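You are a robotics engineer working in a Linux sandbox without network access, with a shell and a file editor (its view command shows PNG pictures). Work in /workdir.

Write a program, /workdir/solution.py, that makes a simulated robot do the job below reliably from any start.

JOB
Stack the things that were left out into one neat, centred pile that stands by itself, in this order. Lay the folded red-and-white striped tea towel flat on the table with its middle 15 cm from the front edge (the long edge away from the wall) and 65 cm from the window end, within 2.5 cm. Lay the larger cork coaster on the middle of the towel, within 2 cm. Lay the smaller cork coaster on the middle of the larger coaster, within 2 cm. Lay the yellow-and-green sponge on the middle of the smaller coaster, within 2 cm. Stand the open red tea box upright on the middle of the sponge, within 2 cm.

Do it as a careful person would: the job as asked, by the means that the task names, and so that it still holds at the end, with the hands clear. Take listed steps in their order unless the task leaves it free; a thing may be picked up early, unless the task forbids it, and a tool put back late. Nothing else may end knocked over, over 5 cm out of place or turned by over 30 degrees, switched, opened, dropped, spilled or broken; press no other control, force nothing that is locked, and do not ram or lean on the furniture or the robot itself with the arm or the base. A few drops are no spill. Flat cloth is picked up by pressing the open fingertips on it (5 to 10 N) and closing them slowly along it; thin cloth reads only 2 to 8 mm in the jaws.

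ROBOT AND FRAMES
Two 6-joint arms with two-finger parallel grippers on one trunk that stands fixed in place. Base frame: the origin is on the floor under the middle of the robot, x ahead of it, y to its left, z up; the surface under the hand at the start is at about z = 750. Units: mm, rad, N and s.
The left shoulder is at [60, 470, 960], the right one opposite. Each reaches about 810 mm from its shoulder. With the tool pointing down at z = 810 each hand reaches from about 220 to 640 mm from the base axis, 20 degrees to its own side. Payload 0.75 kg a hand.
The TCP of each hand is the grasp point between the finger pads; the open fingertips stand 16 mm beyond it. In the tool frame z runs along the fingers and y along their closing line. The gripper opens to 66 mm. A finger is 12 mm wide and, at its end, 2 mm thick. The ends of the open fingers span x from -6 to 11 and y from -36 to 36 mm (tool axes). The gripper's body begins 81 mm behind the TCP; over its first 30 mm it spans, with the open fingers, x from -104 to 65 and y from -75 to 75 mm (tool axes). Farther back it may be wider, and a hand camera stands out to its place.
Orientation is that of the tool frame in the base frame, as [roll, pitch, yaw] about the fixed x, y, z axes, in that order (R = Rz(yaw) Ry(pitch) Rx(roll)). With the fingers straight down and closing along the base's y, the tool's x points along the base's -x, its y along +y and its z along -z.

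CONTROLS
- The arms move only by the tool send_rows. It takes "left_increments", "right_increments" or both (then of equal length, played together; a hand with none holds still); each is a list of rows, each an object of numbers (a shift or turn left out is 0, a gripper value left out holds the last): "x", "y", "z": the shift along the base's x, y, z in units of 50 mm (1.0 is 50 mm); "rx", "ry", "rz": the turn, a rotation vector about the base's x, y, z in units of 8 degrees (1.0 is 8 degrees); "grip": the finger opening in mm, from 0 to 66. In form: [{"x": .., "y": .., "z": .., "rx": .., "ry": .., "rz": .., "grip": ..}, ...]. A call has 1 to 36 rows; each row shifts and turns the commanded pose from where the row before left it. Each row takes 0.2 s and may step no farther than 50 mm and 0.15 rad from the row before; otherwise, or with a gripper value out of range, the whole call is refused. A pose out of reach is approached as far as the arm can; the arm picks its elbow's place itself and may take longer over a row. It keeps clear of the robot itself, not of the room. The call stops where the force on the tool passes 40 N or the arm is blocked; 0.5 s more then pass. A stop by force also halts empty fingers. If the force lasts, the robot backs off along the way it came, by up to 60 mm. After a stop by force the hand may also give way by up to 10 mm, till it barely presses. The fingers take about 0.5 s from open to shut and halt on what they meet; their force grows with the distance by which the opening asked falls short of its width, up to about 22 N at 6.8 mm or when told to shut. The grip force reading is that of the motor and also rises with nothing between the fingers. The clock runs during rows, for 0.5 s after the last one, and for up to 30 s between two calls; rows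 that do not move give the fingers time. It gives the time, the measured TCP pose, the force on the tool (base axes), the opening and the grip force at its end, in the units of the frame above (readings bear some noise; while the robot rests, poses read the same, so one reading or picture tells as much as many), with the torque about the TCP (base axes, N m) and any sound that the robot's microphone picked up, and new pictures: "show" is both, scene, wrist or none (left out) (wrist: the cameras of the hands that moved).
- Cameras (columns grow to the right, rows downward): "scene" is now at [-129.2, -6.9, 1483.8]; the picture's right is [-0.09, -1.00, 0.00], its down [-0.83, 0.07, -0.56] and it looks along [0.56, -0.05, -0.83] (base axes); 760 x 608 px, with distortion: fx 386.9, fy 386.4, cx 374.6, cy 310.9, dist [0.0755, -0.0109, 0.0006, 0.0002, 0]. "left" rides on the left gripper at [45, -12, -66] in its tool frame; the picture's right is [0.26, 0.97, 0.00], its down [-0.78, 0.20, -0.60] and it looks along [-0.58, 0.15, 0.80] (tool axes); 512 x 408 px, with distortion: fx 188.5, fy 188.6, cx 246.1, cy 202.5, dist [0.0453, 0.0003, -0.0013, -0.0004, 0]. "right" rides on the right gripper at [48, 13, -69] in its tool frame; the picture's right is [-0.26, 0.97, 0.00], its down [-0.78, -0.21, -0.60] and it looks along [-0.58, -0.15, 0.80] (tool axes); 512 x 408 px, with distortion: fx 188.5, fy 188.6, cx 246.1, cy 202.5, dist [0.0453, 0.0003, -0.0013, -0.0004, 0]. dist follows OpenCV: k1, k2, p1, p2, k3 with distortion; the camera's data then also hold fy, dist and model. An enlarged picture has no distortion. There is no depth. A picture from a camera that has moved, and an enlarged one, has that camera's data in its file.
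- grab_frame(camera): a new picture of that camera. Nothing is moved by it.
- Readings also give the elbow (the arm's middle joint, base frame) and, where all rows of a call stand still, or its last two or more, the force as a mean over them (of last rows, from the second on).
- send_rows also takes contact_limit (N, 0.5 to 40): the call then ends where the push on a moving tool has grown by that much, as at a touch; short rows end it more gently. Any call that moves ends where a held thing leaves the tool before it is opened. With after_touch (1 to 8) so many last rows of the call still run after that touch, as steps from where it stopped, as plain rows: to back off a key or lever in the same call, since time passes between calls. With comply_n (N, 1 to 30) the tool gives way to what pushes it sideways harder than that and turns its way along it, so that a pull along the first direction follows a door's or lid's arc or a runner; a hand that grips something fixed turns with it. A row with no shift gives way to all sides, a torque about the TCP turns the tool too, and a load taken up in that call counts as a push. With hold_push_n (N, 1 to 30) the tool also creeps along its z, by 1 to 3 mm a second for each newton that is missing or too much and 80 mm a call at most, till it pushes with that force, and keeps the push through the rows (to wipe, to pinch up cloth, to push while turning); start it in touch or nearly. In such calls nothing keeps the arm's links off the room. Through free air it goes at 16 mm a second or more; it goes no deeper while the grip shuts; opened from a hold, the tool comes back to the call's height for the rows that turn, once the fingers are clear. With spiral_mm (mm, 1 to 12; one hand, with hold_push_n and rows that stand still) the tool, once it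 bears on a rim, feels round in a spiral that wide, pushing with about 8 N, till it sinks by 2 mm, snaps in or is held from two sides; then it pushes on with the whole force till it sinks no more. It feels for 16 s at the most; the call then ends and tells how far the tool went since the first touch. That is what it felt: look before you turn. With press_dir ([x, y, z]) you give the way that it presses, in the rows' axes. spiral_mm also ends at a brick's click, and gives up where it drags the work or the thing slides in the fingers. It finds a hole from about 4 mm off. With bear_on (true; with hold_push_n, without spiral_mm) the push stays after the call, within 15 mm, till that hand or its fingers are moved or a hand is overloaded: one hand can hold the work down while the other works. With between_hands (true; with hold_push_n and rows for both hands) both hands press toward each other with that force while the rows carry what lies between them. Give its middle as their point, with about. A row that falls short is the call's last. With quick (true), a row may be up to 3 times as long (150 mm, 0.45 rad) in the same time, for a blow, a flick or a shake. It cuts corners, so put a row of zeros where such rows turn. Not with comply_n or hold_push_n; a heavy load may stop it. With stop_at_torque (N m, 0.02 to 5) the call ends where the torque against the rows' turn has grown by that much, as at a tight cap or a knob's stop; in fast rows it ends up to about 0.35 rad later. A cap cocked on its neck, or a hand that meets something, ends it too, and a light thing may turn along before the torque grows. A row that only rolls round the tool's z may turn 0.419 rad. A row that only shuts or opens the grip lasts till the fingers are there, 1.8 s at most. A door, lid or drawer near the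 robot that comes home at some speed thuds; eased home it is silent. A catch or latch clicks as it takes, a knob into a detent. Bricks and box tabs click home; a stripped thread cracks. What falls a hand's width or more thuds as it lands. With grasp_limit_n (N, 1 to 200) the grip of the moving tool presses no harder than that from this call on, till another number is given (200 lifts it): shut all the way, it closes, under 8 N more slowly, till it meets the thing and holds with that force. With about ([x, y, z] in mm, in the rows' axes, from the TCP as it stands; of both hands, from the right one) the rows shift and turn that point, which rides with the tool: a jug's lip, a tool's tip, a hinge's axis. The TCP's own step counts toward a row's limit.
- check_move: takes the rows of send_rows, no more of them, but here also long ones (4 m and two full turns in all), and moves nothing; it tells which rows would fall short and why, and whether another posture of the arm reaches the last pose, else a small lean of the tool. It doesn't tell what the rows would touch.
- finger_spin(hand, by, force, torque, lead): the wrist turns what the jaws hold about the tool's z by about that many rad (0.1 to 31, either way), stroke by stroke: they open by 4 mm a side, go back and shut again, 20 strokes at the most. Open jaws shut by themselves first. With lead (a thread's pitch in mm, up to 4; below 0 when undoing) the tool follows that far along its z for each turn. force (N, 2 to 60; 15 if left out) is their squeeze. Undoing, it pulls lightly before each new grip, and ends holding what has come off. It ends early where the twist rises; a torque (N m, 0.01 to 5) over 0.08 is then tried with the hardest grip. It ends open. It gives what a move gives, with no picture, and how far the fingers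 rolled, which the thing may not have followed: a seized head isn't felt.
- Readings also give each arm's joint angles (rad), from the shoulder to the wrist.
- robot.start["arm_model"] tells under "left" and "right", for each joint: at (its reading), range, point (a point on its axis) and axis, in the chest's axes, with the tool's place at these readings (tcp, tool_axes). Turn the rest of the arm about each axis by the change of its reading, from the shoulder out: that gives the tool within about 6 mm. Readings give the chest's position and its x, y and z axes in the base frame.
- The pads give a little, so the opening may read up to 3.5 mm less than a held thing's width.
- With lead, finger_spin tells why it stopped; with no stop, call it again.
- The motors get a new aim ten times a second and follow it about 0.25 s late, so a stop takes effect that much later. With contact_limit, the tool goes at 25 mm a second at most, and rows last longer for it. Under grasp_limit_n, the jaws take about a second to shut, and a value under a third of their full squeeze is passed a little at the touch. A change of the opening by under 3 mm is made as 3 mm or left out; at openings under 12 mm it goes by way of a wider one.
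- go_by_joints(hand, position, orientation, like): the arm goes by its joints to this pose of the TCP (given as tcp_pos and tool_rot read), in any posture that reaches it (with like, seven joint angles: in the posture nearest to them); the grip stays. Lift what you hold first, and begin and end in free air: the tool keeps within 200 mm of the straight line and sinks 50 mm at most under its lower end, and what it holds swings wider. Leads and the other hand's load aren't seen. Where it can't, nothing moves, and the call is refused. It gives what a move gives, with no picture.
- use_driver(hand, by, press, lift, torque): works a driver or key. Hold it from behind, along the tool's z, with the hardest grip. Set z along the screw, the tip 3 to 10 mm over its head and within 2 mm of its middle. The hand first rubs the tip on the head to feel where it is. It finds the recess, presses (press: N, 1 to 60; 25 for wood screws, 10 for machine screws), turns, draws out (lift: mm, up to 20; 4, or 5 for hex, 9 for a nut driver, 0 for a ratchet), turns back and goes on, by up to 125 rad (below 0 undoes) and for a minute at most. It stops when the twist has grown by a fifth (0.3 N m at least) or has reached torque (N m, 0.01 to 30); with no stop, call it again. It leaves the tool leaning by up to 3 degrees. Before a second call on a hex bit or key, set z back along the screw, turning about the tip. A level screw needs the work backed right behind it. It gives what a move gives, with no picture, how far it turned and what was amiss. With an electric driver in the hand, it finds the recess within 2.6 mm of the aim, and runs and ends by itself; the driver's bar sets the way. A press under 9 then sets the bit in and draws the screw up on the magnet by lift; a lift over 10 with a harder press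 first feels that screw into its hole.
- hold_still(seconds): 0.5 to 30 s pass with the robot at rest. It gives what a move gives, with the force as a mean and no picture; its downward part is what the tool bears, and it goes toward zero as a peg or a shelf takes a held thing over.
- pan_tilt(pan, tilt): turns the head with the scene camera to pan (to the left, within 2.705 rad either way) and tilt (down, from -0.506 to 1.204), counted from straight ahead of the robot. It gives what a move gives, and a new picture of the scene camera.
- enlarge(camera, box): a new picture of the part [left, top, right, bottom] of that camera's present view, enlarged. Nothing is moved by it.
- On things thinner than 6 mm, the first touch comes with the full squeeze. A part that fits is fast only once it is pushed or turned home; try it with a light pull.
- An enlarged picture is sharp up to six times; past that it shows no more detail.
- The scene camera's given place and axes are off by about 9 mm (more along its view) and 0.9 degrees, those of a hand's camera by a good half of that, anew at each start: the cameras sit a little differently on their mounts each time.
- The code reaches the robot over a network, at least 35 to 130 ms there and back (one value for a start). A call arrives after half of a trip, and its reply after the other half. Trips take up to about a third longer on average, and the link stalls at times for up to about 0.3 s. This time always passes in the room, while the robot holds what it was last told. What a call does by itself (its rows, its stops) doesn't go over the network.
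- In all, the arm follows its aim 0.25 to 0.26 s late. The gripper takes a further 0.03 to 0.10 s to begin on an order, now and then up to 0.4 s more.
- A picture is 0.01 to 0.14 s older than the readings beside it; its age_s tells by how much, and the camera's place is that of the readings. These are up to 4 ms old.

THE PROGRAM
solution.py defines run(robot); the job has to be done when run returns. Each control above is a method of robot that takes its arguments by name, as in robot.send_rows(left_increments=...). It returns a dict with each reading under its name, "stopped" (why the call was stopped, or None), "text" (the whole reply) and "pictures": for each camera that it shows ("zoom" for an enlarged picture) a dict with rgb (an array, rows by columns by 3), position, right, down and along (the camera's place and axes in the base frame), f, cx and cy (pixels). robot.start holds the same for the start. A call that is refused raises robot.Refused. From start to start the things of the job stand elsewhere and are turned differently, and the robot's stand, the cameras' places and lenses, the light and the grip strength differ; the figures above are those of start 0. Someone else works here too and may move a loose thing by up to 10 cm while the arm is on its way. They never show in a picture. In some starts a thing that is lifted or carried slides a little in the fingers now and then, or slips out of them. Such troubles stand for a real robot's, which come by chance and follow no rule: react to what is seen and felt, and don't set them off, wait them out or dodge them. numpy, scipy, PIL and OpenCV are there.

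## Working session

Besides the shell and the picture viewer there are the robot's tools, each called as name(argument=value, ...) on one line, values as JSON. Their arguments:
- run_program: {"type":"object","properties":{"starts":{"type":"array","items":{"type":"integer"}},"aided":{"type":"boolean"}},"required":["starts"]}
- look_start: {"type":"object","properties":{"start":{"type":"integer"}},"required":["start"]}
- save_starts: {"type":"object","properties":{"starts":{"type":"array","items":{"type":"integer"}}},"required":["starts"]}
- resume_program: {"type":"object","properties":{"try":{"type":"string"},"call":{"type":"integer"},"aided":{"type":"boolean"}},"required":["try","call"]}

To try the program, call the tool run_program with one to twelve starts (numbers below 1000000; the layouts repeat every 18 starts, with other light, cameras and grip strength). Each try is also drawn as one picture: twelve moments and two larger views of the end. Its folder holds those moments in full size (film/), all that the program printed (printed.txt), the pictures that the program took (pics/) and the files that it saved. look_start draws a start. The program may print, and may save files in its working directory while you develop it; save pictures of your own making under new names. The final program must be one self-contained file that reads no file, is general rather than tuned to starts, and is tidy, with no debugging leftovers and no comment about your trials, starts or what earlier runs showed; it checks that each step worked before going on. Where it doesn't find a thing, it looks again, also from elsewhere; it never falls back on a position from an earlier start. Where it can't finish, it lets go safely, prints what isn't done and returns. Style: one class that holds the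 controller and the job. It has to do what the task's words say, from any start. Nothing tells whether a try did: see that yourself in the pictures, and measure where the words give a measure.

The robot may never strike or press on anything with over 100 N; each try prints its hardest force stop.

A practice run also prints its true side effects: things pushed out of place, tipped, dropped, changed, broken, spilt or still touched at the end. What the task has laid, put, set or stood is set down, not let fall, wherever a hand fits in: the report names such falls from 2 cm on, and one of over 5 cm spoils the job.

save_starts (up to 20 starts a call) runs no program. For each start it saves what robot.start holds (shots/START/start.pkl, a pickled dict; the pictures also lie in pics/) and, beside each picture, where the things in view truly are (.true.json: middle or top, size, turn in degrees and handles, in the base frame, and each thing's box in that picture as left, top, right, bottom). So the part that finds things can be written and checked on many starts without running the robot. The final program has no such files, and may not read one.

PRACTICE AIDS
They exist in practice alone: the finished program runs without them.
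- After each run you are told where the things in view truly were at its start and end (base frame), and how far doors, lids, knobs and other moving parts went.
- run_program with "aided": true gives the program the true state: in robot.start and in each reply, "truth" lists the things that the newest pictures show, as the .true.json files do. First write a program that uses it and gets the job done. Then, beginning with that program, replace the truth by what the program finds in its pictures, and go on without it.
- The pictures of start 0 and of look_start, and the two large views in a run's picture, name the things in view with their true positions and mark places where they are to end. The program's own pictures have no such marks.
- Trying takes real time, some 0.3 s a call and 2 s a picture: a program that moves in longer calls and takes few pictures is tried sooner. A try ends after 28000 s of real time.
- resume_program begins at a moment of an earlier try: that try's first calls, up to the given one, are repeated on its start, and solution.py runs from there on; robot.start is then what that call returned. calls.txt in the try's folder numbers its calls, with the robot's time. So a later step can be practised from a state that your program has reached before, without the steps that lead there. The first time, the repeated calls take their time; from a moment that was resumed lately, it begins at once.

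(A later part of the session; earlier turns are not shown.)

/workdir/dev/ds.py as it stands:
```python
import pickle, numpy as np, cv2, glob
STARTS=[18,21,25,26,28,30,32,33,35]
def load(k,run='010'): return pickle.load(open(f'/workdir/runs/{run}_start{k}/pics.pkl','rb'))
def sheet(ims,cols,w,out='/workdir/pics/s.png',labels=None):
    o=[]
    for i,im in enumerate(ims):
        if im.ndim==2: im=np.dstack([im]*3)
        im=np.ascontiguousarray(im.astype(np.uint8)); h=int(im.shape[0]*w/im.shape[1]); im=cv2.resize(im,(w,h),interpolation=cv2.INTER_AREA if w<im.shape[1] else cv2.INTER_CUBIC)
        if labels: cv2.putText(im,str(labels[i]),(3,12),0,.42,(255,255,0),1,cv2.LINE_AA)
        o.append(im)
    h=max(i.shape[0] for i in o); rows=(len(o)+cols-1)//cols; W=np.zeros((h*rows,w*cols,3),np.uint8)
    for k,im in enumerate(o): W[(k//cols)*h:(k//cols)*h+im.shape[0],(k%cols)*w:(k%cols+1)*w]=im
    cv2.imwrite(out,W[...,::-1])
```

View /workdir/pics/s.png

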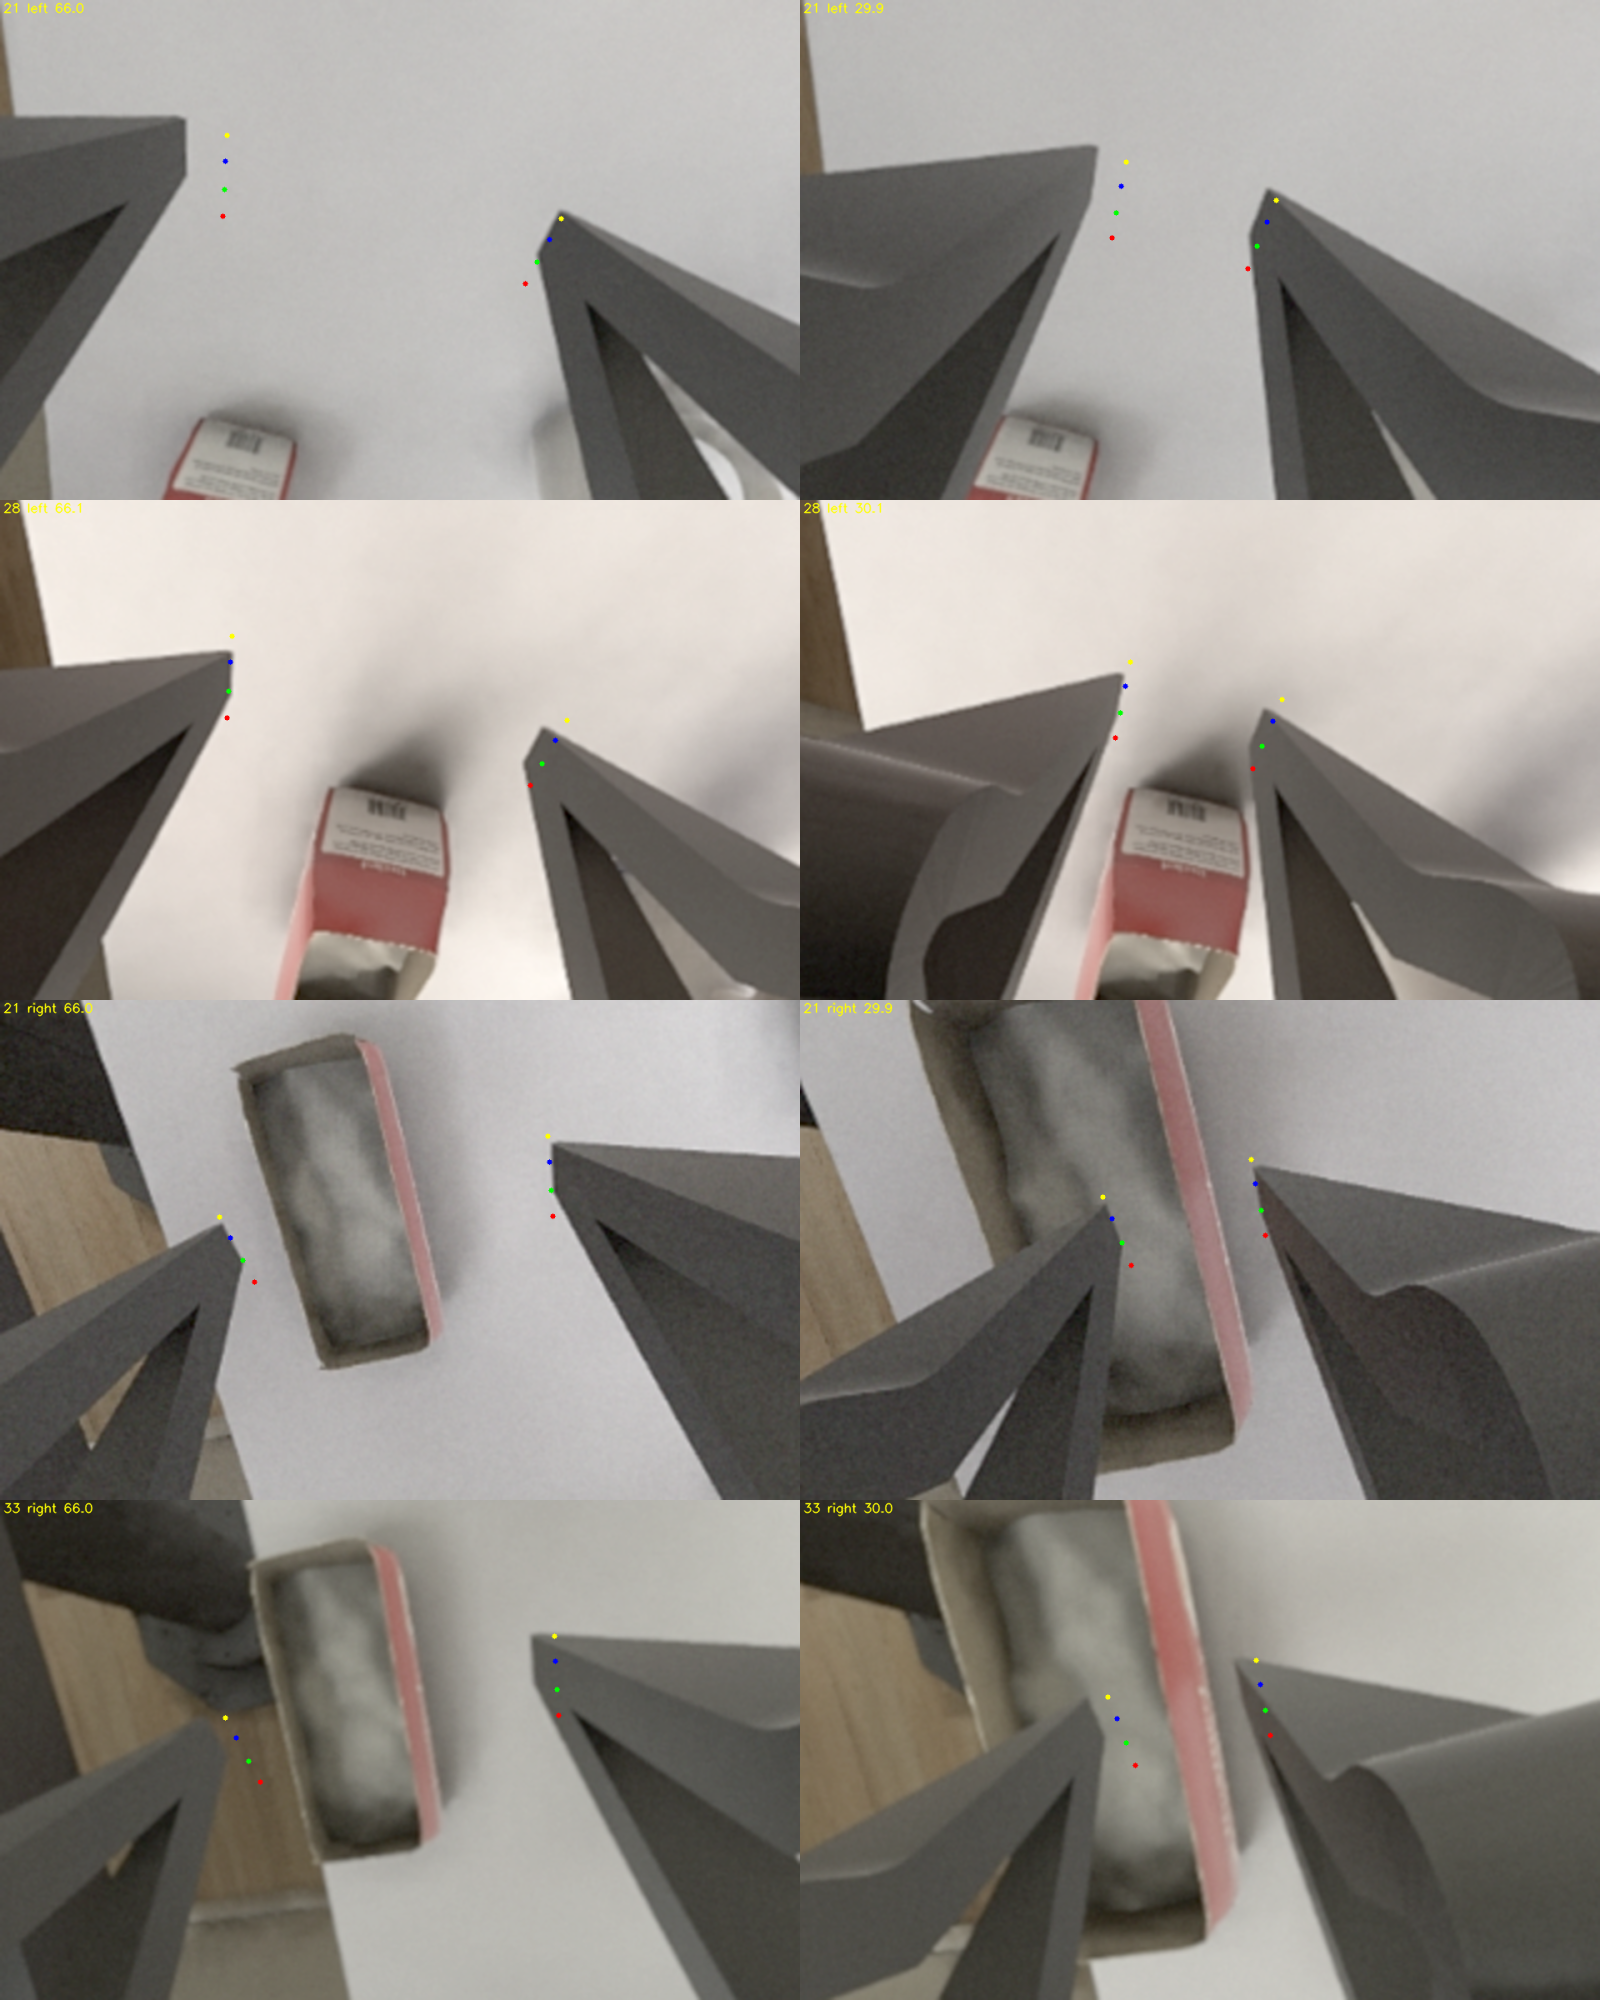

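```bash
cd /workdir; cat > dev/vis.py <<'E'
from types import SimpleNamespace as Record
import cv2, numpy as np
from scipy.spatial.transform import Rotation
DEG=np.pi/180
UP=np.array([0.,0.,1.])
def turn(vector): return Rotation.from_rotvec(vector).as_matrix()
def turn_of(m): return Rotation.from_matrix(m).as_rotvec()
def rz(a): return turn([0,0,a])

def slab(length, width, corner, *heights):
    angle = (np.arange(48 if 2*corner >= width else 16) + .5)
    angle *= 2*np.pi/len(angle)
    ring = np.c_[np.cos(angle), np.sin(angle)]
    ring = ring*corner + np.sign(ring)*[length/2-corner, width/2-corner]
    return np.vstack([np.c_[ring, np.full(len(ring), z)] for z in heights])

def make_view(picture):
    rgb = cv2.GaussianBlur(picture['rgb'].astype(np.float32), (0, 0), 1.) + 4
    some = rgb[::4, ::4].reshape(-1, 3)
    level = some.mean(1)
    plain = some[(some.max(1) < 1.35*some.min(1)) & (level >= np.percentile(level, 40))]
    white = np.median(plain, 0) if len(plain) else np.full(3, 160, np.float32)
    rgb /= white
    warm, gold = np.log(rgb[..., 0]/rgb[..., 1]), np.log(rgb[..., 1]/rgb[..., 2])
    hue, vivid, light = np.arctan2(gold, warm)/DEG, np.hypot(warm, gold), rgb.mean(2)
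    def band(low, high, least, most=9.): return (hue > low) & (hue < high) & (vivid > least) & (vivid < most)
    red = band(-15, 22, .25)
    masks = dict(red=red, cork=band(42, 68, .22, .8), sponge=band(72, 165, .27) & ~band(60,80,.85), green=band(105,165,.25), dark=light < .6, box=red | (light < .55))
    return Record(position=np.array(picture['position'], float), axes=np.column_stack([picture[k] for k in ('right', 'down', 'along')]).astype(float),
                  focal=np.array([picture['f'], picture.get('fy', picture['f'])]), centre=np.array([picture['cx'], picture['cy']]),
                  dist=np.array(picture.get('dist', np.zeros(5)),float), rgb=rgb, light=light, masks={k: m.astype(np.float32) for k, m in masks.items()},
                  blind=np.zeros(light.shape, np.float32), raw=picture['rgb'])

def project(view, points):
    local = (points - view.position) @ view.axes
    x, y = np.moveaxis(np.clip(local[..., :2]/np.maximum(local[..., 2:], 5), -2, 2), -1, 0)
    k1, k2, p1, p2, _ = view.dist
    r = x*x + y*y
    k = 1 + k1*r + k2*r*r
    return np.stack([x*k + 2*p1*x*y + p2*(r + 2*x*x), y*k + 2*p2*x*y + p1*(r + 2*y*y)], -1)*view.focal + view.centre

def rays(view, pixels):
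    flat = cv2.undistortPoints(((np.array(pixels, float) - view.centre)/view.focal).reshape(-1, 1, 2), np.eye(3), view.dist)[:, 0]
    return np.c_[flat, np.ones(len(flat))] @ view.axes.T

def sample(image, pixels, outside=0):
    return cv2.remap(image, pixels.astype(np.float32), None, cv2.INTER_LINEAR, borderValue=outside)

def outline(view, points, gap=2.):
    local = (points - view.position) @ view.axes
    ring = points[cv2.convexHull((local[:, :2]/np.maximum(local[:, 2:], 5)).astype(np.float32), returnPoints=False)[:, 0]]
    ring = np.vstack([ring, ring[:1]])
    way = np.r_[0, np.cumsum(np.linalg.norm(np.diff(ring, axis=0), axis=1))]
    at = np.arange(gap/2, way[-1]-.1, gap)
    spots, ahead = (np.column_stack([np.interp(at + d, way, c) for c in ring.T]) for d in (0, .05))
    pixels = project(view, spots)
    along = project(view, ahead) - pixels
    return spots, pixels, along[:, ::-1]*[1, -1]/(np.linalg.norm(along, axis=1, keepdims=True) + 1e-9)

def trace(view, colour, pixels, normals, reach):
    steps = np.arange(-reach - 4, reach + 5)
    lines = pixels[:, None] + steps[:, None]*normals[:, None]
    windows = lambda a: np.lib.stride_tricks.sliding_window_view(a, 9, axis=1)
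    fall = windows(sample(view.masks[colour], lines)) @ np.sign(-np.arange(-4, 5))/4
    clear = windows(sample(view.blind, lines, 1)).max(-1) < .5
    rgb = sample(view.rgb, lines)
    contrast = np.linalg.norm(rgb[:, 5:-3] - rgb[:, 3:-5], axis=-1)
    score = clear*(fall > .45)*fall*contrast
    best = np.argmax(score*np.exp(-.7*(steps[4:-4]/reach)**2), 1)
    near = (np.abs(np.arange(2*reach + 1) - best[:, None]) <= 1)*contrast**3
    return near @ steps[4:-4]/(near.sum(1) + 1e-12), score[np.arange(len(best)), best] > .02, clear[:, reach]

def fit(view, colour, parts, at, rot, spread, twist, reach=24, gap=2., start=None):
    """spread: sigmas of position (mm, 3), twist: sigmas of turn (deg, 3)"""
    prior = np.r_[spread*np.ones(3), twist*np.ones(3)*DEG]
    at0, rot0 = np.array(at, float), rot
    if start is not None: at, rot = start
    for reach in [reach]*2 + [r for r in (40, 24, 24, 14, 14, 8, 8, 5, 5, 4, 4) if r <= reach]:
        spots, pixels, normals = map(np.vstack, zip(*(outline(view, at + p @ rot.T, gap) for p in parts)))
        offset, found, seen = trace(view, colour, pixels, normals, reach)
        if found.sum() < 8: return Record(at=at, rot=rot, support=0., share=0., error=9., seen=seen.mean(), dbg=None)
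        s, n, offset = spots[found], normals[found], offset[found]
        slope = np.column_stack([((project(view, s + e*.1) - pixels[found])*n).sum(1)*10 for e in np.eye(3)])
        jac = np.c_[slope, np.cross(s - at, slope)]
        pull = np.r_[at0 - at, turn_of(rot0 @ rot.T)]
        step = np.zeros(6); unit = max(.6, .4*np.median(np.linalg.norm(slope, axis=1)))
        for scale in (reach, reach/2, reach/4, reach/4):
            weight = gap/20/unit**2/(1 + ((offset - jac @ step)/scale)**2)**2
            info = (jac.T*weight) @ jac + np.diag(prior**-2)
            step = np.linalg.solve(info, (jac.T*weight) @ offset + pull/prior**2)
        at, rot = at + step[:3], turn(step[3:]) @ rot
    miss = offset - jac @ step
    good = np.abs(miss) < 2.2
    return Record(at=at, rot=rot, support=good.sum()/max(seen.sum(), found.sum()), share=good.sum()/len(seen), seen=seen.mean(), error=np.sqrt(np.mean(miss[good]**2)) if good.any() else 9., sigma=np.sqrt(np.diag(np.linalg.inv(info))),
                  dbg=(pixels, seen, pixels[found] + offset[:, None]*n, good, s, n))

def draw(view, *res, k=2):
    im = cv2.resize(view.raw, None, fx=k, fy=k, interpolation=cv2.INTER_CUBIC)
    b = cv2.resize(view.blind, None, fx=k, fy=k) > .5; im[b] = im[b]*[.8,.8,1] + [0,0,0]; im[b,2]=np.maximum(im[b,2],90)
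    for r in res:
        if r is None or r.dbg is None: continue
        px, seen, pts, good = r.dbg[:4]
        for p in px[seen]: cv2.circle(im, tuple(np.int32((p+.5)*k)), 1, (0,255,255), -1)
        for p, g in zip(pts, good): cv2.circle(im, tuple(np.int32((p+.5)*k)), 1 if g else 2, (0,255,0) if g else (255,0,255), -1)
    return im
E
cat > dev/fingers.py <<'E'
import sys; sys.path.insert(0,'/workdir/dev')
from ds import *; from vis import *
from scipy.optimize import least_squares
np.set_printoptions(precision=2,suppress=True,linewidth=200)
def tool_view(p):
    h=p['cam']; s=p['state']; t=np.array(s[h+'_tcp_pos']); R=Rotation.from_euler('xyz',s[h+'_tool_rot']).as_matrix()
    v=make_view(p); v.position=R.T@(v.position-t); v.axes=R.T@v.axes; return v,s[h+'_opening']/2
def finger(g,s,m):
    x1,x2,z,y0,th,bx1,bx2,bx3,by=m
    return np.array([[x1,g+y0,z],[x2,g+y0,z],[x1+1,g+y0+th,z],[x2,g+y0+th,z],[bx1,g+y0,-20],[bx2,g+y0,-20],[bx3,g+y0+by,-20],[bx1+5,g+y0+by,-20]])*[1,s,1]
if __name__=='__main__':
    m=np.array([0,10,16,0,1.,-7,17,17,13.]); data=[]
    for it in range(3):
        data=[];ims=[]
        for j,k in enumerate(STARTS):
            P=load(k)
            for i in(7,8):
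                v,g=tool_view(P[i]); v.blind[262:]=1; v.blind[:,:120]=1; v.blind[:,390:]=1
                r=fit(v,'dark',[finger(g,s,m) for s in(-1,1)],np.zeros(3),np.eye(3),5,.4,reach=24,gap=1.)
                if it==2: print(k,r.at,turn_of(r.rot)/DEG,round(r.support,2),round(r.error,2)); ims.append(draw(v,r)[200:560,200:820])
                data.append((j,v,g,r.dbg[2],r.at))
        def res(x):
            mm=x[:9]; o=x[9:].reshape(-1,6); out=[o[:,:3].ravel()/3,o[:,3:].ravel()/.35,[(mm[2]-16)/1,(mm[4]-1.5)/.5,(mm[7]-mm[6])/3,(mm[8]-13)/3]]
            for j,v,g,pts,_ in data:
                d=[]
                for s in(-1,1):
                    _,px,n=outline(v,o[j,:3]+finger(g,s,mm)@turn(o[j,3:]*DEG).T,.5); D=pts[:,None]-px; i=(D**2).sum(-1).argmin(1); e=(D[np.arange(len(i)),i]*n[i]).sum(1); d.append(np.where(np.linalg.norm(D[np.arange(len(i)),i],axis=1)<8,e,8))
                d=np.array(d); d=d[np.abs(d).argmin(0),np.arange(d.shape[1])]; out.append(np.arctan(d/1.5)*1.5)
            return np.concatenate(out)
        x=np.r_[m,np.concatenate([np.r_[data[2*j][4],0,0,0] for j in range(9)])]
        x=least_squares(res,x+1e-3,diff_step=None,max_nfev=8,jac=lambda x:np.column_stack([(res(x+e*.02)-r0)/.02 for r0 in[res(x)] for e in np.eye(len(x))])).x; m=x[:9]; print(m); 
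    print(x[9:].reshape(-1,6)); sheet(ims[:6],2,620)
E
time python3 dev/fingers.py
```

```text
[-3.35  7.13 17.33  1.22  0.86 -9.44 18.33 15.81 13.68]
[-3.76  6.96 17.74  1.36  0.53 -9.46 18.27 15.58 14.37]
18 [2.18 1.44 2.74] [-0.05 -0.01 -0.02] 0.75 0.6
18 [2.23 1.45 2.98] [ 0.01 -0.05 -0.03] 0.57 0.59
21 [ 6.85 -4.39 -4.6 ] [ 0.06  0.   -0.14] 0.91 0.53
21 [ 6.11 -3.93 -1.67] [ 0.08  0.   -0.06] 0.65 0.5
25 [-3.93  3.42  2.36] [ 0.09 -0.   -0.22] 0.84 0.64
25 [-2.89  3.22  1.02] [ 0.02 -0.03 -0.04] 0.59 0.97
26 [-2.71 -1.96 10.16] [-0.04  0.01 -0.  ] 0.79 0.49
26 [-0.98 -2.77  6.49] [ 0.06 -0.02 -0.06] 0.65 0.71
28 [-2.84 -0.91  7.61] [-0.01 -0.   -0.08] 0.77 0.47
28 [-1.23 -1.1   3.74] [-0.01 -0.03 -0.03] 0.54 0.72
30 [6.6  1.92 1.08] [-0.04  0.04 -0.04] 0.79 0.55
30 [6.09 2.2  2.78] [ 0.02  0.05 -0.03] 0.67 0.57
32 [4.86 0.61 1.73] [-0.11  0.03  0.1 ] 0.78 0.66
32 [4.18 0.69 3.61] [-0.1   0.02  0.1 ] 0.64 0.58
33 [ 6.11  4.24 13.82] [ 0.02  0.01 -0.01] 0.69 0.71
33 [ 7.18  3.7  11.34] [ 0.08 -0.02  0.03] 0.62 0.83
35 [-1.34  2.6   1.03] [-0.09  0.01  0.04] 0.87 0.63
35 [-1.28  2.88  0.97] [-0.01 -0.04 -0.02] 0.65 0.57
[-3.65  7.01 17.87  1.28  0.77 -9.29 18.15 15.7  14.44]
[[ 1.99  1.28  3.02 -0.71 -0.19 -0.4 ]
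 [ 6.93 -4.45 -4.78  0.07 -0.07 -0.31]
 [-4.11  3.05  2.81 -0.61 -0.21 -0.99]
 [-2.9  -2.17 10.78 -0.71 -0.06 -0.36]
 [-2.95 -0.94  7.62 -0.32 -0.13 -0.29]
 [ 6.5   1.71  1.16 -0.54  0.46 -0.48]
 [ 4.54  0.4   2.25 -1.07  0.36 -0.22]
 [ 5.64  4.44 15.32 -0.63  0.05 -0.18]
 [-1.38  2.82  0.83 -0.24 -0.13  0.11]]
real	0m53.120s
user	0m54.655s
sys	0m0.371s
```

View /workdir/pics/s.png

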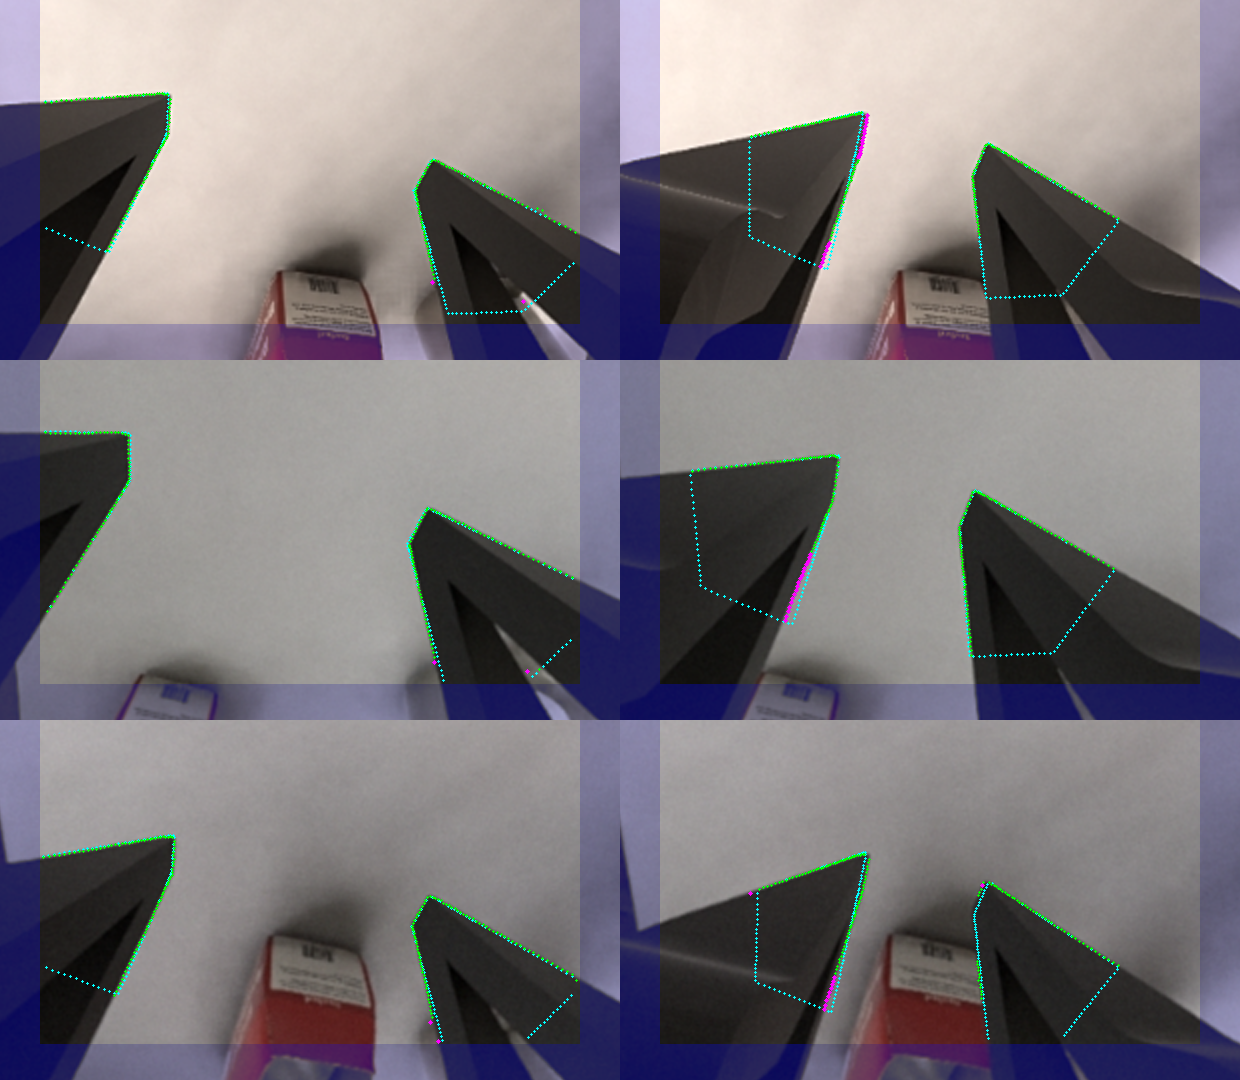

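```bash
cd /workdir; cat > dev/fingers2.py <<'E'
from fingers import *
def finger(g,s,m):
    w,y0,th,bx1,bx2,bx3,by,lean=m; x1,x2=2.5-w,2.5+w
    return np.array([[x1,g+y0,16],[x2,g+y0,16],[x1+1,g+y0+th,16],[x2,g+y0+th,16],[bx1,g+y0+lean,-20],[bx2,g+y0+lean,-20],[bx3,g+y0+by,-20],[bx1+5,g+y0+by,-20]])*[1,s,1]
m=np.array([5.3,1.2,1.,-8.5,18,16.5,14.,1.])
V=[]
for j,k in enumerate(STARTS):
    P=load(k)
    for i in(7,8):
        v,g=tool_view(P[i]); v.blind[250:]=1; v.blind[:,:120]=1; v.blind[:,390:]=1; V.append((j,v,g))
for it in range(3):
    data=[]
    for j,v,g in V:
        r=fit(v,'dark',[finger(g,s,m) for s in(-1,1)],np.zeros(3),np.eye(3),6,.4,reach=24,gap=1.)
        if it==2: print(STARTS[j],r.at,turn_of(r.rot)/DEG,round(r.support,2),round(r.share,2),round(r.error,2))
        data.append((j,v,g,r.dbg[2][::2],r.at))
    def res(x):
        mm=x[:8]; o=x[8:].reshape(-1,6); out=[o[:,:3].ravel()/5,o[:,3:].ravel()/.3,[(mm[2]-1.5)/.5,(mm[5]-mm[4])/3,(mm[6]-13)/3]]
        for j,v,g,pts,_ in data:
            d=[]
            for s in(-1,1):
                _,px,n=outline(v,o[j,:3]+finger(g,s,mm)@turn(o[j,3:]*DEG).T,1); D=pts[:,None]-px; i=(D**2).sum(-1).argmin(1); e=(D[np.arange(len(i)),i]*n[i]).sum(1); d.append(np.where(np.linalg.norm(D[np.arange(len(i)),i],axis=1)<8,e,8))
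            d=np.array(d); d=d[np.abs(d).argmin(0),np.arange(d.shape[1])]; out.append(np.arctan(d/1.5)*1.5)
        return np.concatenate(out)
    x=np.r_[m,np.concatenate([np.r_[data[2*j][4],0,0,0] for j in range(9)])]
    x=least_squares(res,x+1e-3,max_nfev=8,jac=lambda x:np.column_stack([(res(x+e*.02)-r0)/.02 for r0 in[res(x)] for e in np.eye(len(x))])).x; m=x[:8]; print(m)
print(x[8:].reshape(-1,6))
E
cd dev; time python3 fingers2.py
```

```text
[  5.01   0.43   1.87 -13.29  15.43  15.43  16.11   2.79]
[  4.93   0.31   2.   -14.71  15.02  15.02  16.87   3.28]
18 [2.44 1.4  2.2 ] [ 0.04 -0.01 -0.06] 0.9 0.6 0.33
18 [2.35 1.69 2.76] [ 0.   -0.03 -0.01] 0.68 0.62 0.1
21 [ 7.26 -4.4  -5.61] [ 0.1  -0.01 -0.18] 1.0 0.54 0.4
21 [ 7.17 -4.31 -4.6 ] [ 0.1   0.01 -0.14] 0.78 0.68 0.35
25 [-3.67  3.38  1.81] [ 0.2   0.   -0.28] 0.92 0.62 0.41
25 [-2.85  3.3   0.82] [ 0.08  0.01 -0.08] 0.7 0.57 0.5
26 [-2.45 -1.91  9.61] [ 0.04  0.02 -0.02] 0.85 0.66 0.14
26 [-1.93 -2.17  9.11] [ 0.04  0.01 -0.02] 0.74 0.69 0.17
28 [-2.51 -0.87  6.89] [ 0.1   0.   -0.11] 0.84 0.62 0.15
28 [-1.98 -0.65  5.7 ] [ 0.02 -0.01 -0.01] 0.64 0.59 0.33
30 [6.95 1.91 0.36] [ 0.08  0.04 -0.12] 0.9 0.58 0.31
30 [6.76 2.02 0.98] [ 0.08  0.04 -0.1 ] 0.74 0.69 0.27
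32 [5.14 0.58 1.19] [-0.07  0.03  0.08] 0.92 0.61 0.16
32 [4.83 0.52 1.84] [-0.08  0.03  0.08] 0.68 0.62 0.18
33 [ 6.09  4.48 14.36] [ 0.03  0.01 -0.03] 0.76 0.68 0.22
33 [ 6.89  4.15 12.51] [ 0.02 -0.01 -0.04] 0.69 0.69 0.32
35 [-1.09  2.6   0.5 ] [0.   0.02 0.01] 0.94 0.6 0.09
35 [-1.22  3.13  0.77] [-0.02 -0.01  0.  ] 0.8 0.66 0.12
[  4.96   0.22   1.94 -15.25  14.75  14.75  17.6    3.51]
[[ 2.64  1.55  1.9   0.27 -0.14  0.04]
 [ 7.53 -4.43 -5.96  0.42 -0.12 -0.26]
 [-3.52  3.23  1.88  0.38  0.02 -0.59]
 [-2.3  -2.05  9.75  0.01 -0.01 -0.14]
 [-2.37 -0.75  6.68  0.4  -0.03 -0.03]
 [ 7.11  1.93  0.04  0.4   0.21 -0.14]
 [ 5.19  0.49  1.02 -0.23  0.17  0.02]
 [ 6.25  4.44 14.34  0.09 -0.05 -0.11]
 [-0.79  2.95 -0.19  0.45  0.04  0.36]]
real	0m20.732s
user	0m22.626s
sys	0m0.196s
```

```bash
cd /workdir; cat > dev/rect.py <<'E'
import sys; sys.path.insert(0,'/workdir/dev')
from ds import *; from vis import *
ims=[]
for k in STARTS[:8]:
    p=load(k)[2]; v=make_view(p); t=[t for t in load(k)[1]['truth'] if 'towel' in t['name']][0]
    g=np.mgrid[110:-110:-.5,-110:110:.5]; P=np.dstack([g[1],g[0],0*g[0]+7])@rz(t['yaw']*DEG).T+t['centre']
    im=sample(v.raw,project(v,P)); 
    for q in range(20,440,40): im[q,::4]=0; im[::4,q]=0
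    ims.append(im); print(k,t['yaw'],t['size'])
sheet(ims,4,440,labels=STARTS)
E
python3 dev/rect.py
```

```text
18 66.0 [158.0, 164.0, 17.0]
21 -168.0 [158.0, 164.0, 17.0]
25 -90.0 [158.0, 164.0, 17.0]
26 -93.0 [158.0, 164.0, 17.0]
28 7.0 [158.0, 164.0, 17.0]
30 -66.0 [158.0, 164.0, 17.0]
32 -120.0 [158.0, 164.0, 17.0]
33 174.0 [158.0, 164.0, 17.0]
```

View /workdir/pics/s.png

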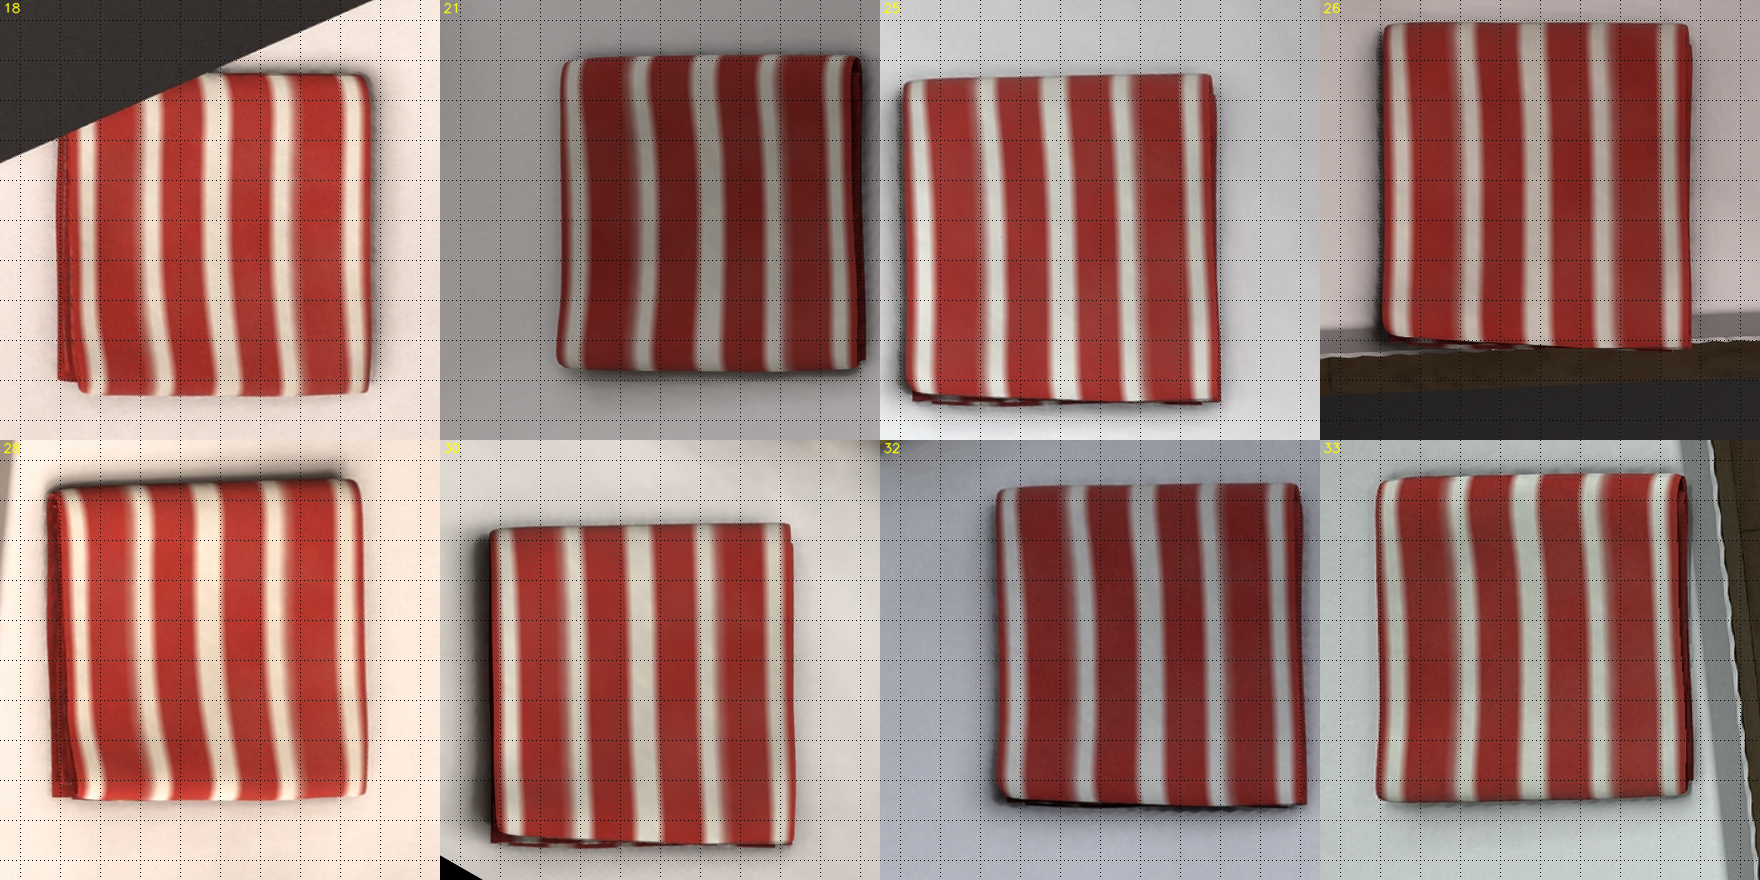

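```bash
cd /workdir; cat > dev/shapes.py <<'E'
import sys; sys.path.insert(0,'/workdir/dev')
from ds import *; from vis import *
from scipy.optimize import least_squares
np.set_printoptions(precision=2,suppress=True,linewidth=200)
def truth(P,name,y=None):
    c=[t for t in P[1]['truth'] if name in t['name']]; t=c[0] if y is None else min(c,key=lambda t:abs(t['centre'][1]-y)); return np.array(t['centre'],float),t.get('yaw',90)*DEG
def joint(items,shape,m,sig,colour,rounds=3,show=None):
    """items: (view, at, rot, spread, twist)"""
    for it in range(rounds):
        data=[];ims=[]
        for v,at,rot,sp,tw in items:
            r=fit(v,colour,[shape(m)],at,rot,sp,tw,reach=60 if v.focal[0]>500 else 24)
            if it==rounds-1: print(r.at-at,turn_of(r.rot@rot.T)/DEG,'sup %.2f share %.2f err %.2f'%(r.support,r.share,r.error)); ims.append(draw(v,r,k=1))
            if r.dbg: data.append((v,at,rot,np.r_[sp*np.ones(3),tw*np.ones(3)*DEG],r))
        n=len(m)
        def one(mm,o,d):
            v,at,rot,pr,r=d; pts=r.dbg[2]; _,px,nn=outline(v,at+o[:3]+shape(mm)@(turn(o[3:])@rot).T,1); D=pts[:,None]-px; i=(D**2).sum(-1).argmin(1); e=(D[np.arange(len(i)),i]*nn[i]).sum(1)
            return np.r_[np.arctan(e/2)*2*.5,o/pr]
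        O=[np.r_[d[4].at-d[1],turn_of(d[4].rot@d[2].T)] for d in data]; m0=np.array(m)
        for _ in range(4):
            H=np.diag(1/np.array(sig)**2); g=H@(m0-m); keep=[]
            for o,d in zip(O,data):
                r0=one(m,o,d); A=np.column_stack([(one(m+e*.05,o,d)-r0)/.05 for e in np.eye(n)]); hs=[.05]*3+[5e-4]*3; B=np.column_stack([(one(m,o+e*h,d)-r0)/h for e,h in zip(np.eye(6),hs)])
                Bi=np.linalg.pinv(B); Ap=A-B@Bi@A; H+=Ap.T@Ap; g-=Ap.T@r0; keep.append((Bi,A,r0))
            dm=np.linalg.solve(H,g); m=m+dm; O=[o-Bi@(r0+A@dm) for o,(Bi,A,r0) in zip(O,keep)]
        print(m)
    return m,ims
if __name__=='__main__':
    PP=[load(k) for k in STARTS]; out=[]
    sp=lambda m:np.vstack([slab(m[0],m[1],m[2],m[3]+2,m[4]-2),slab(m[0]-2*m[5],m[1]-2*m[5],m[2],m[3],m[4])])
    it=[(make_view(P[4]),truth(P,'sponge')[0],rz(90*DEG),[20,20,5],[.6,.6,.6]) for P in PP]
    m,ims=joint(it,sp,np.array([90,60,6,-16,16,1.5]),[5,5,3,2,2,1],'sponge'); out+=[i[150:460,180:580] for i in ims[:4]]
    co=lambda m:slab(m[0],m[0],m[0]/2,-m[1],m[1])
    it=[(make_view(P[3]),truth(P,'coaster',y)[0],rz(0),[20,20,5],[.6,.6,.01]) for y in(-100,70) for P in PP]
    m,ims=joint(it,co,np.array([100,3.]),[5,2],'cork',2); out+=ims[:2]+ims[9:11]
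    bx=lambda m:np.vstack([slab(m[0],m[1],3,-39,m[2]),slab(m[3],m[4],3,m[5])])
    it=[(make_view(P[5]),truth(P,'tea box')[0],rz(90*DEG),[20,20,5],[.6,.6,.6]) for P in PP]
    m,ims=joint(it,bx,np.array([138,64,18,130,54,39.]),[5,5,5,5,5,2],'box'); out+=ims[:4]
    sheet(out,4,460)
E
cd dev; time python3 shapes.py
```

```text
[ 94.72  63.02   6.72 -18.27  14.71   0.7 ]
[ 95.04  63.91   7.26 -18.86  14.14   0.84]
[14.01 -0.5  -2.73] [ 0.02  0.13 -0.22] sup 1.00 share 1.00 err 0.32
[ -8.16  -2.09 -15.85] [ 0.09  0.51 -0.15] sup 0.99 share 0.99 err 0.49
[-8.79 21.18 12.25] [-0.06 -0.12  0.14] sup 0.99 share 0.99 err 0.48
[23.04  2.65  7.39] [ 0.15 -0.26 -0.12] sup 0.98 share 0.98 err 0.65
[-1.05 16.91 -1.31] [-0.48 -0.11  0.52] sup 0.99 share 0.99 err 0.45
[-8.34  6.04  0.27] [ 0.06  0.1  -0.16] sup 0.97 share 0.97 err 0.60
[  1.85 -24.43   2.2 ] [-0.29  0.01 -0.1 ] sup 0.99 share 0.99 err 0.37
[ 7.38 -8.55  6.09] [-0.27 -0.19  0.03] sup 0.99 share 0.99 err 0.38
[ 2.49 -4.23 -2.51] [-0.25  0.22 -0.03] sup 0.99 share 0.99 err 0.52
[ 95.14  64.17   7.51 -18.96  13.84   0.84]
[99.94  2.32]
[ 7.25 -0.68 -1.94] [-0.03  0.18 -0.  ] sup 0.99 share 0.99 err 0.38
[-12.18  -1.65 -15.29] [0.07 0.81 0.  ] sup 0.99 share 0.99 err 0.44
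[-6.9  17.99  8.61] [ 0.21 -0.15  0.  ] sup 0.99 share 0.99 err 0.48
[15.08  0.38  7.14] [ 0.19 -0.56  0.  ] sup 1.00 share 1.00 err 0.32
[ 4.63 15.56 -0.19] [-0.14  0.12  0.  ] sup 0.82 share 0.82 err 0.49
[-11.34   5.1   -0.27] [0.15 0.39 0.  ] sup 0.98 share 0.98 err 0.37
[ -3.34 -23.23   4.09] [-0.38 -0.28 -0.  ] sup 1.00 share 1.00 err 0.36
[ 6.37 -8.64  7.58] [-0.38 -0.32 -0.  ] sup 0.99 share 0.99 err 0.34
[-1.31 -4.28  1.24] [-0.28  0.31  0.  ] sup 1.00 share 1.00 err 0.37
[10.77 -1.08 -3.93] [ 0.08  0.03 -0.  ] sup 1.00 share 1.00 err 0.33
[ -9.97  -2.41 -16.58] [ 0.02  0.75 -0.  ] sup 1.00 share 1.00 err 0.39
[-6.17 20.05  8.18] [ 0.36 -0.25  0.  ] sup 1.00 share 1.00 err 0.30
[18.99  0.23  6.84] [ 0.27 -0.76  0.  ] sup 1.00 share 1.00 err 0.33
[ 4.03 16.89 -2.9 ] [-0.06 -0.02 -0.  ] sup 0.89 share 0.89 err 0.46
[-7.63  5.43 -3.09] [0.23 0.17 0.  ] sup 0.98 share 0.98 err 0.42
[ -0.32 -23.5    1.23] [-0.32 -0.36  0.  ] sup 1.00 share 1.00 err 0.31
[ 7.9 -8.   5.4] [-0.32 -0.28 -0.  ] sup 1.00 share 1.00 err 0.31
[ 1.79 -4.03 -2.54] [-0.27  0.21 -0.  ] sup 1.00 share 1.00 err 0.34
[99.9   2.34]
[135.78  68.57  11.74 127.88  47.92  40.59]
[134.48  71.09   5.72 126.43  46.41  41.26]
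[15.01 -1.82 -7.72] [-0.27 -0.07 -0.49] sup 0.68 share 0.68 err 0.77
[-12.97   2.16  -8.53] [ 0.16 -0.52 -0.24] sup 0.66 share 0.66 err 1.04
[-10.06  18.04  14.92] [0.15 0.62 0.31] sup 0.87 share 0.87 err 0.80
[32.37 -7.89  2.03] [ 0.05 -0.01 -0.14] sup 0.26 share 0.26 err 0.93
[12.93 10.59 -5.12] [-0.7   0.08  0.47] sup 0.71 share 0.71 err 0.72
[-8.1   5.44 -0.36] [ 0.09 -0.   -0.17] sup 0.43 share 0.43 err 0.68
[  7.28 -25.96  -7.35] [-0.27 -0.05 -0.14] sup 0.79 share 0.79 err 0.73
[ 13.53 -13.17   1.5 ] [-0.16  0.37  0.21] sup 0.81 share 0.81 err 0.70
[-9.41 -5.67  0.31] [-0.   -0.03 -0.01] sup 0.33 share 0.33 err 0.46
[133.45  72.31   2.96 125.59  46.72  40.61]
real	0m11.784s
user	0m11.359s
sys	0m0.602s
```

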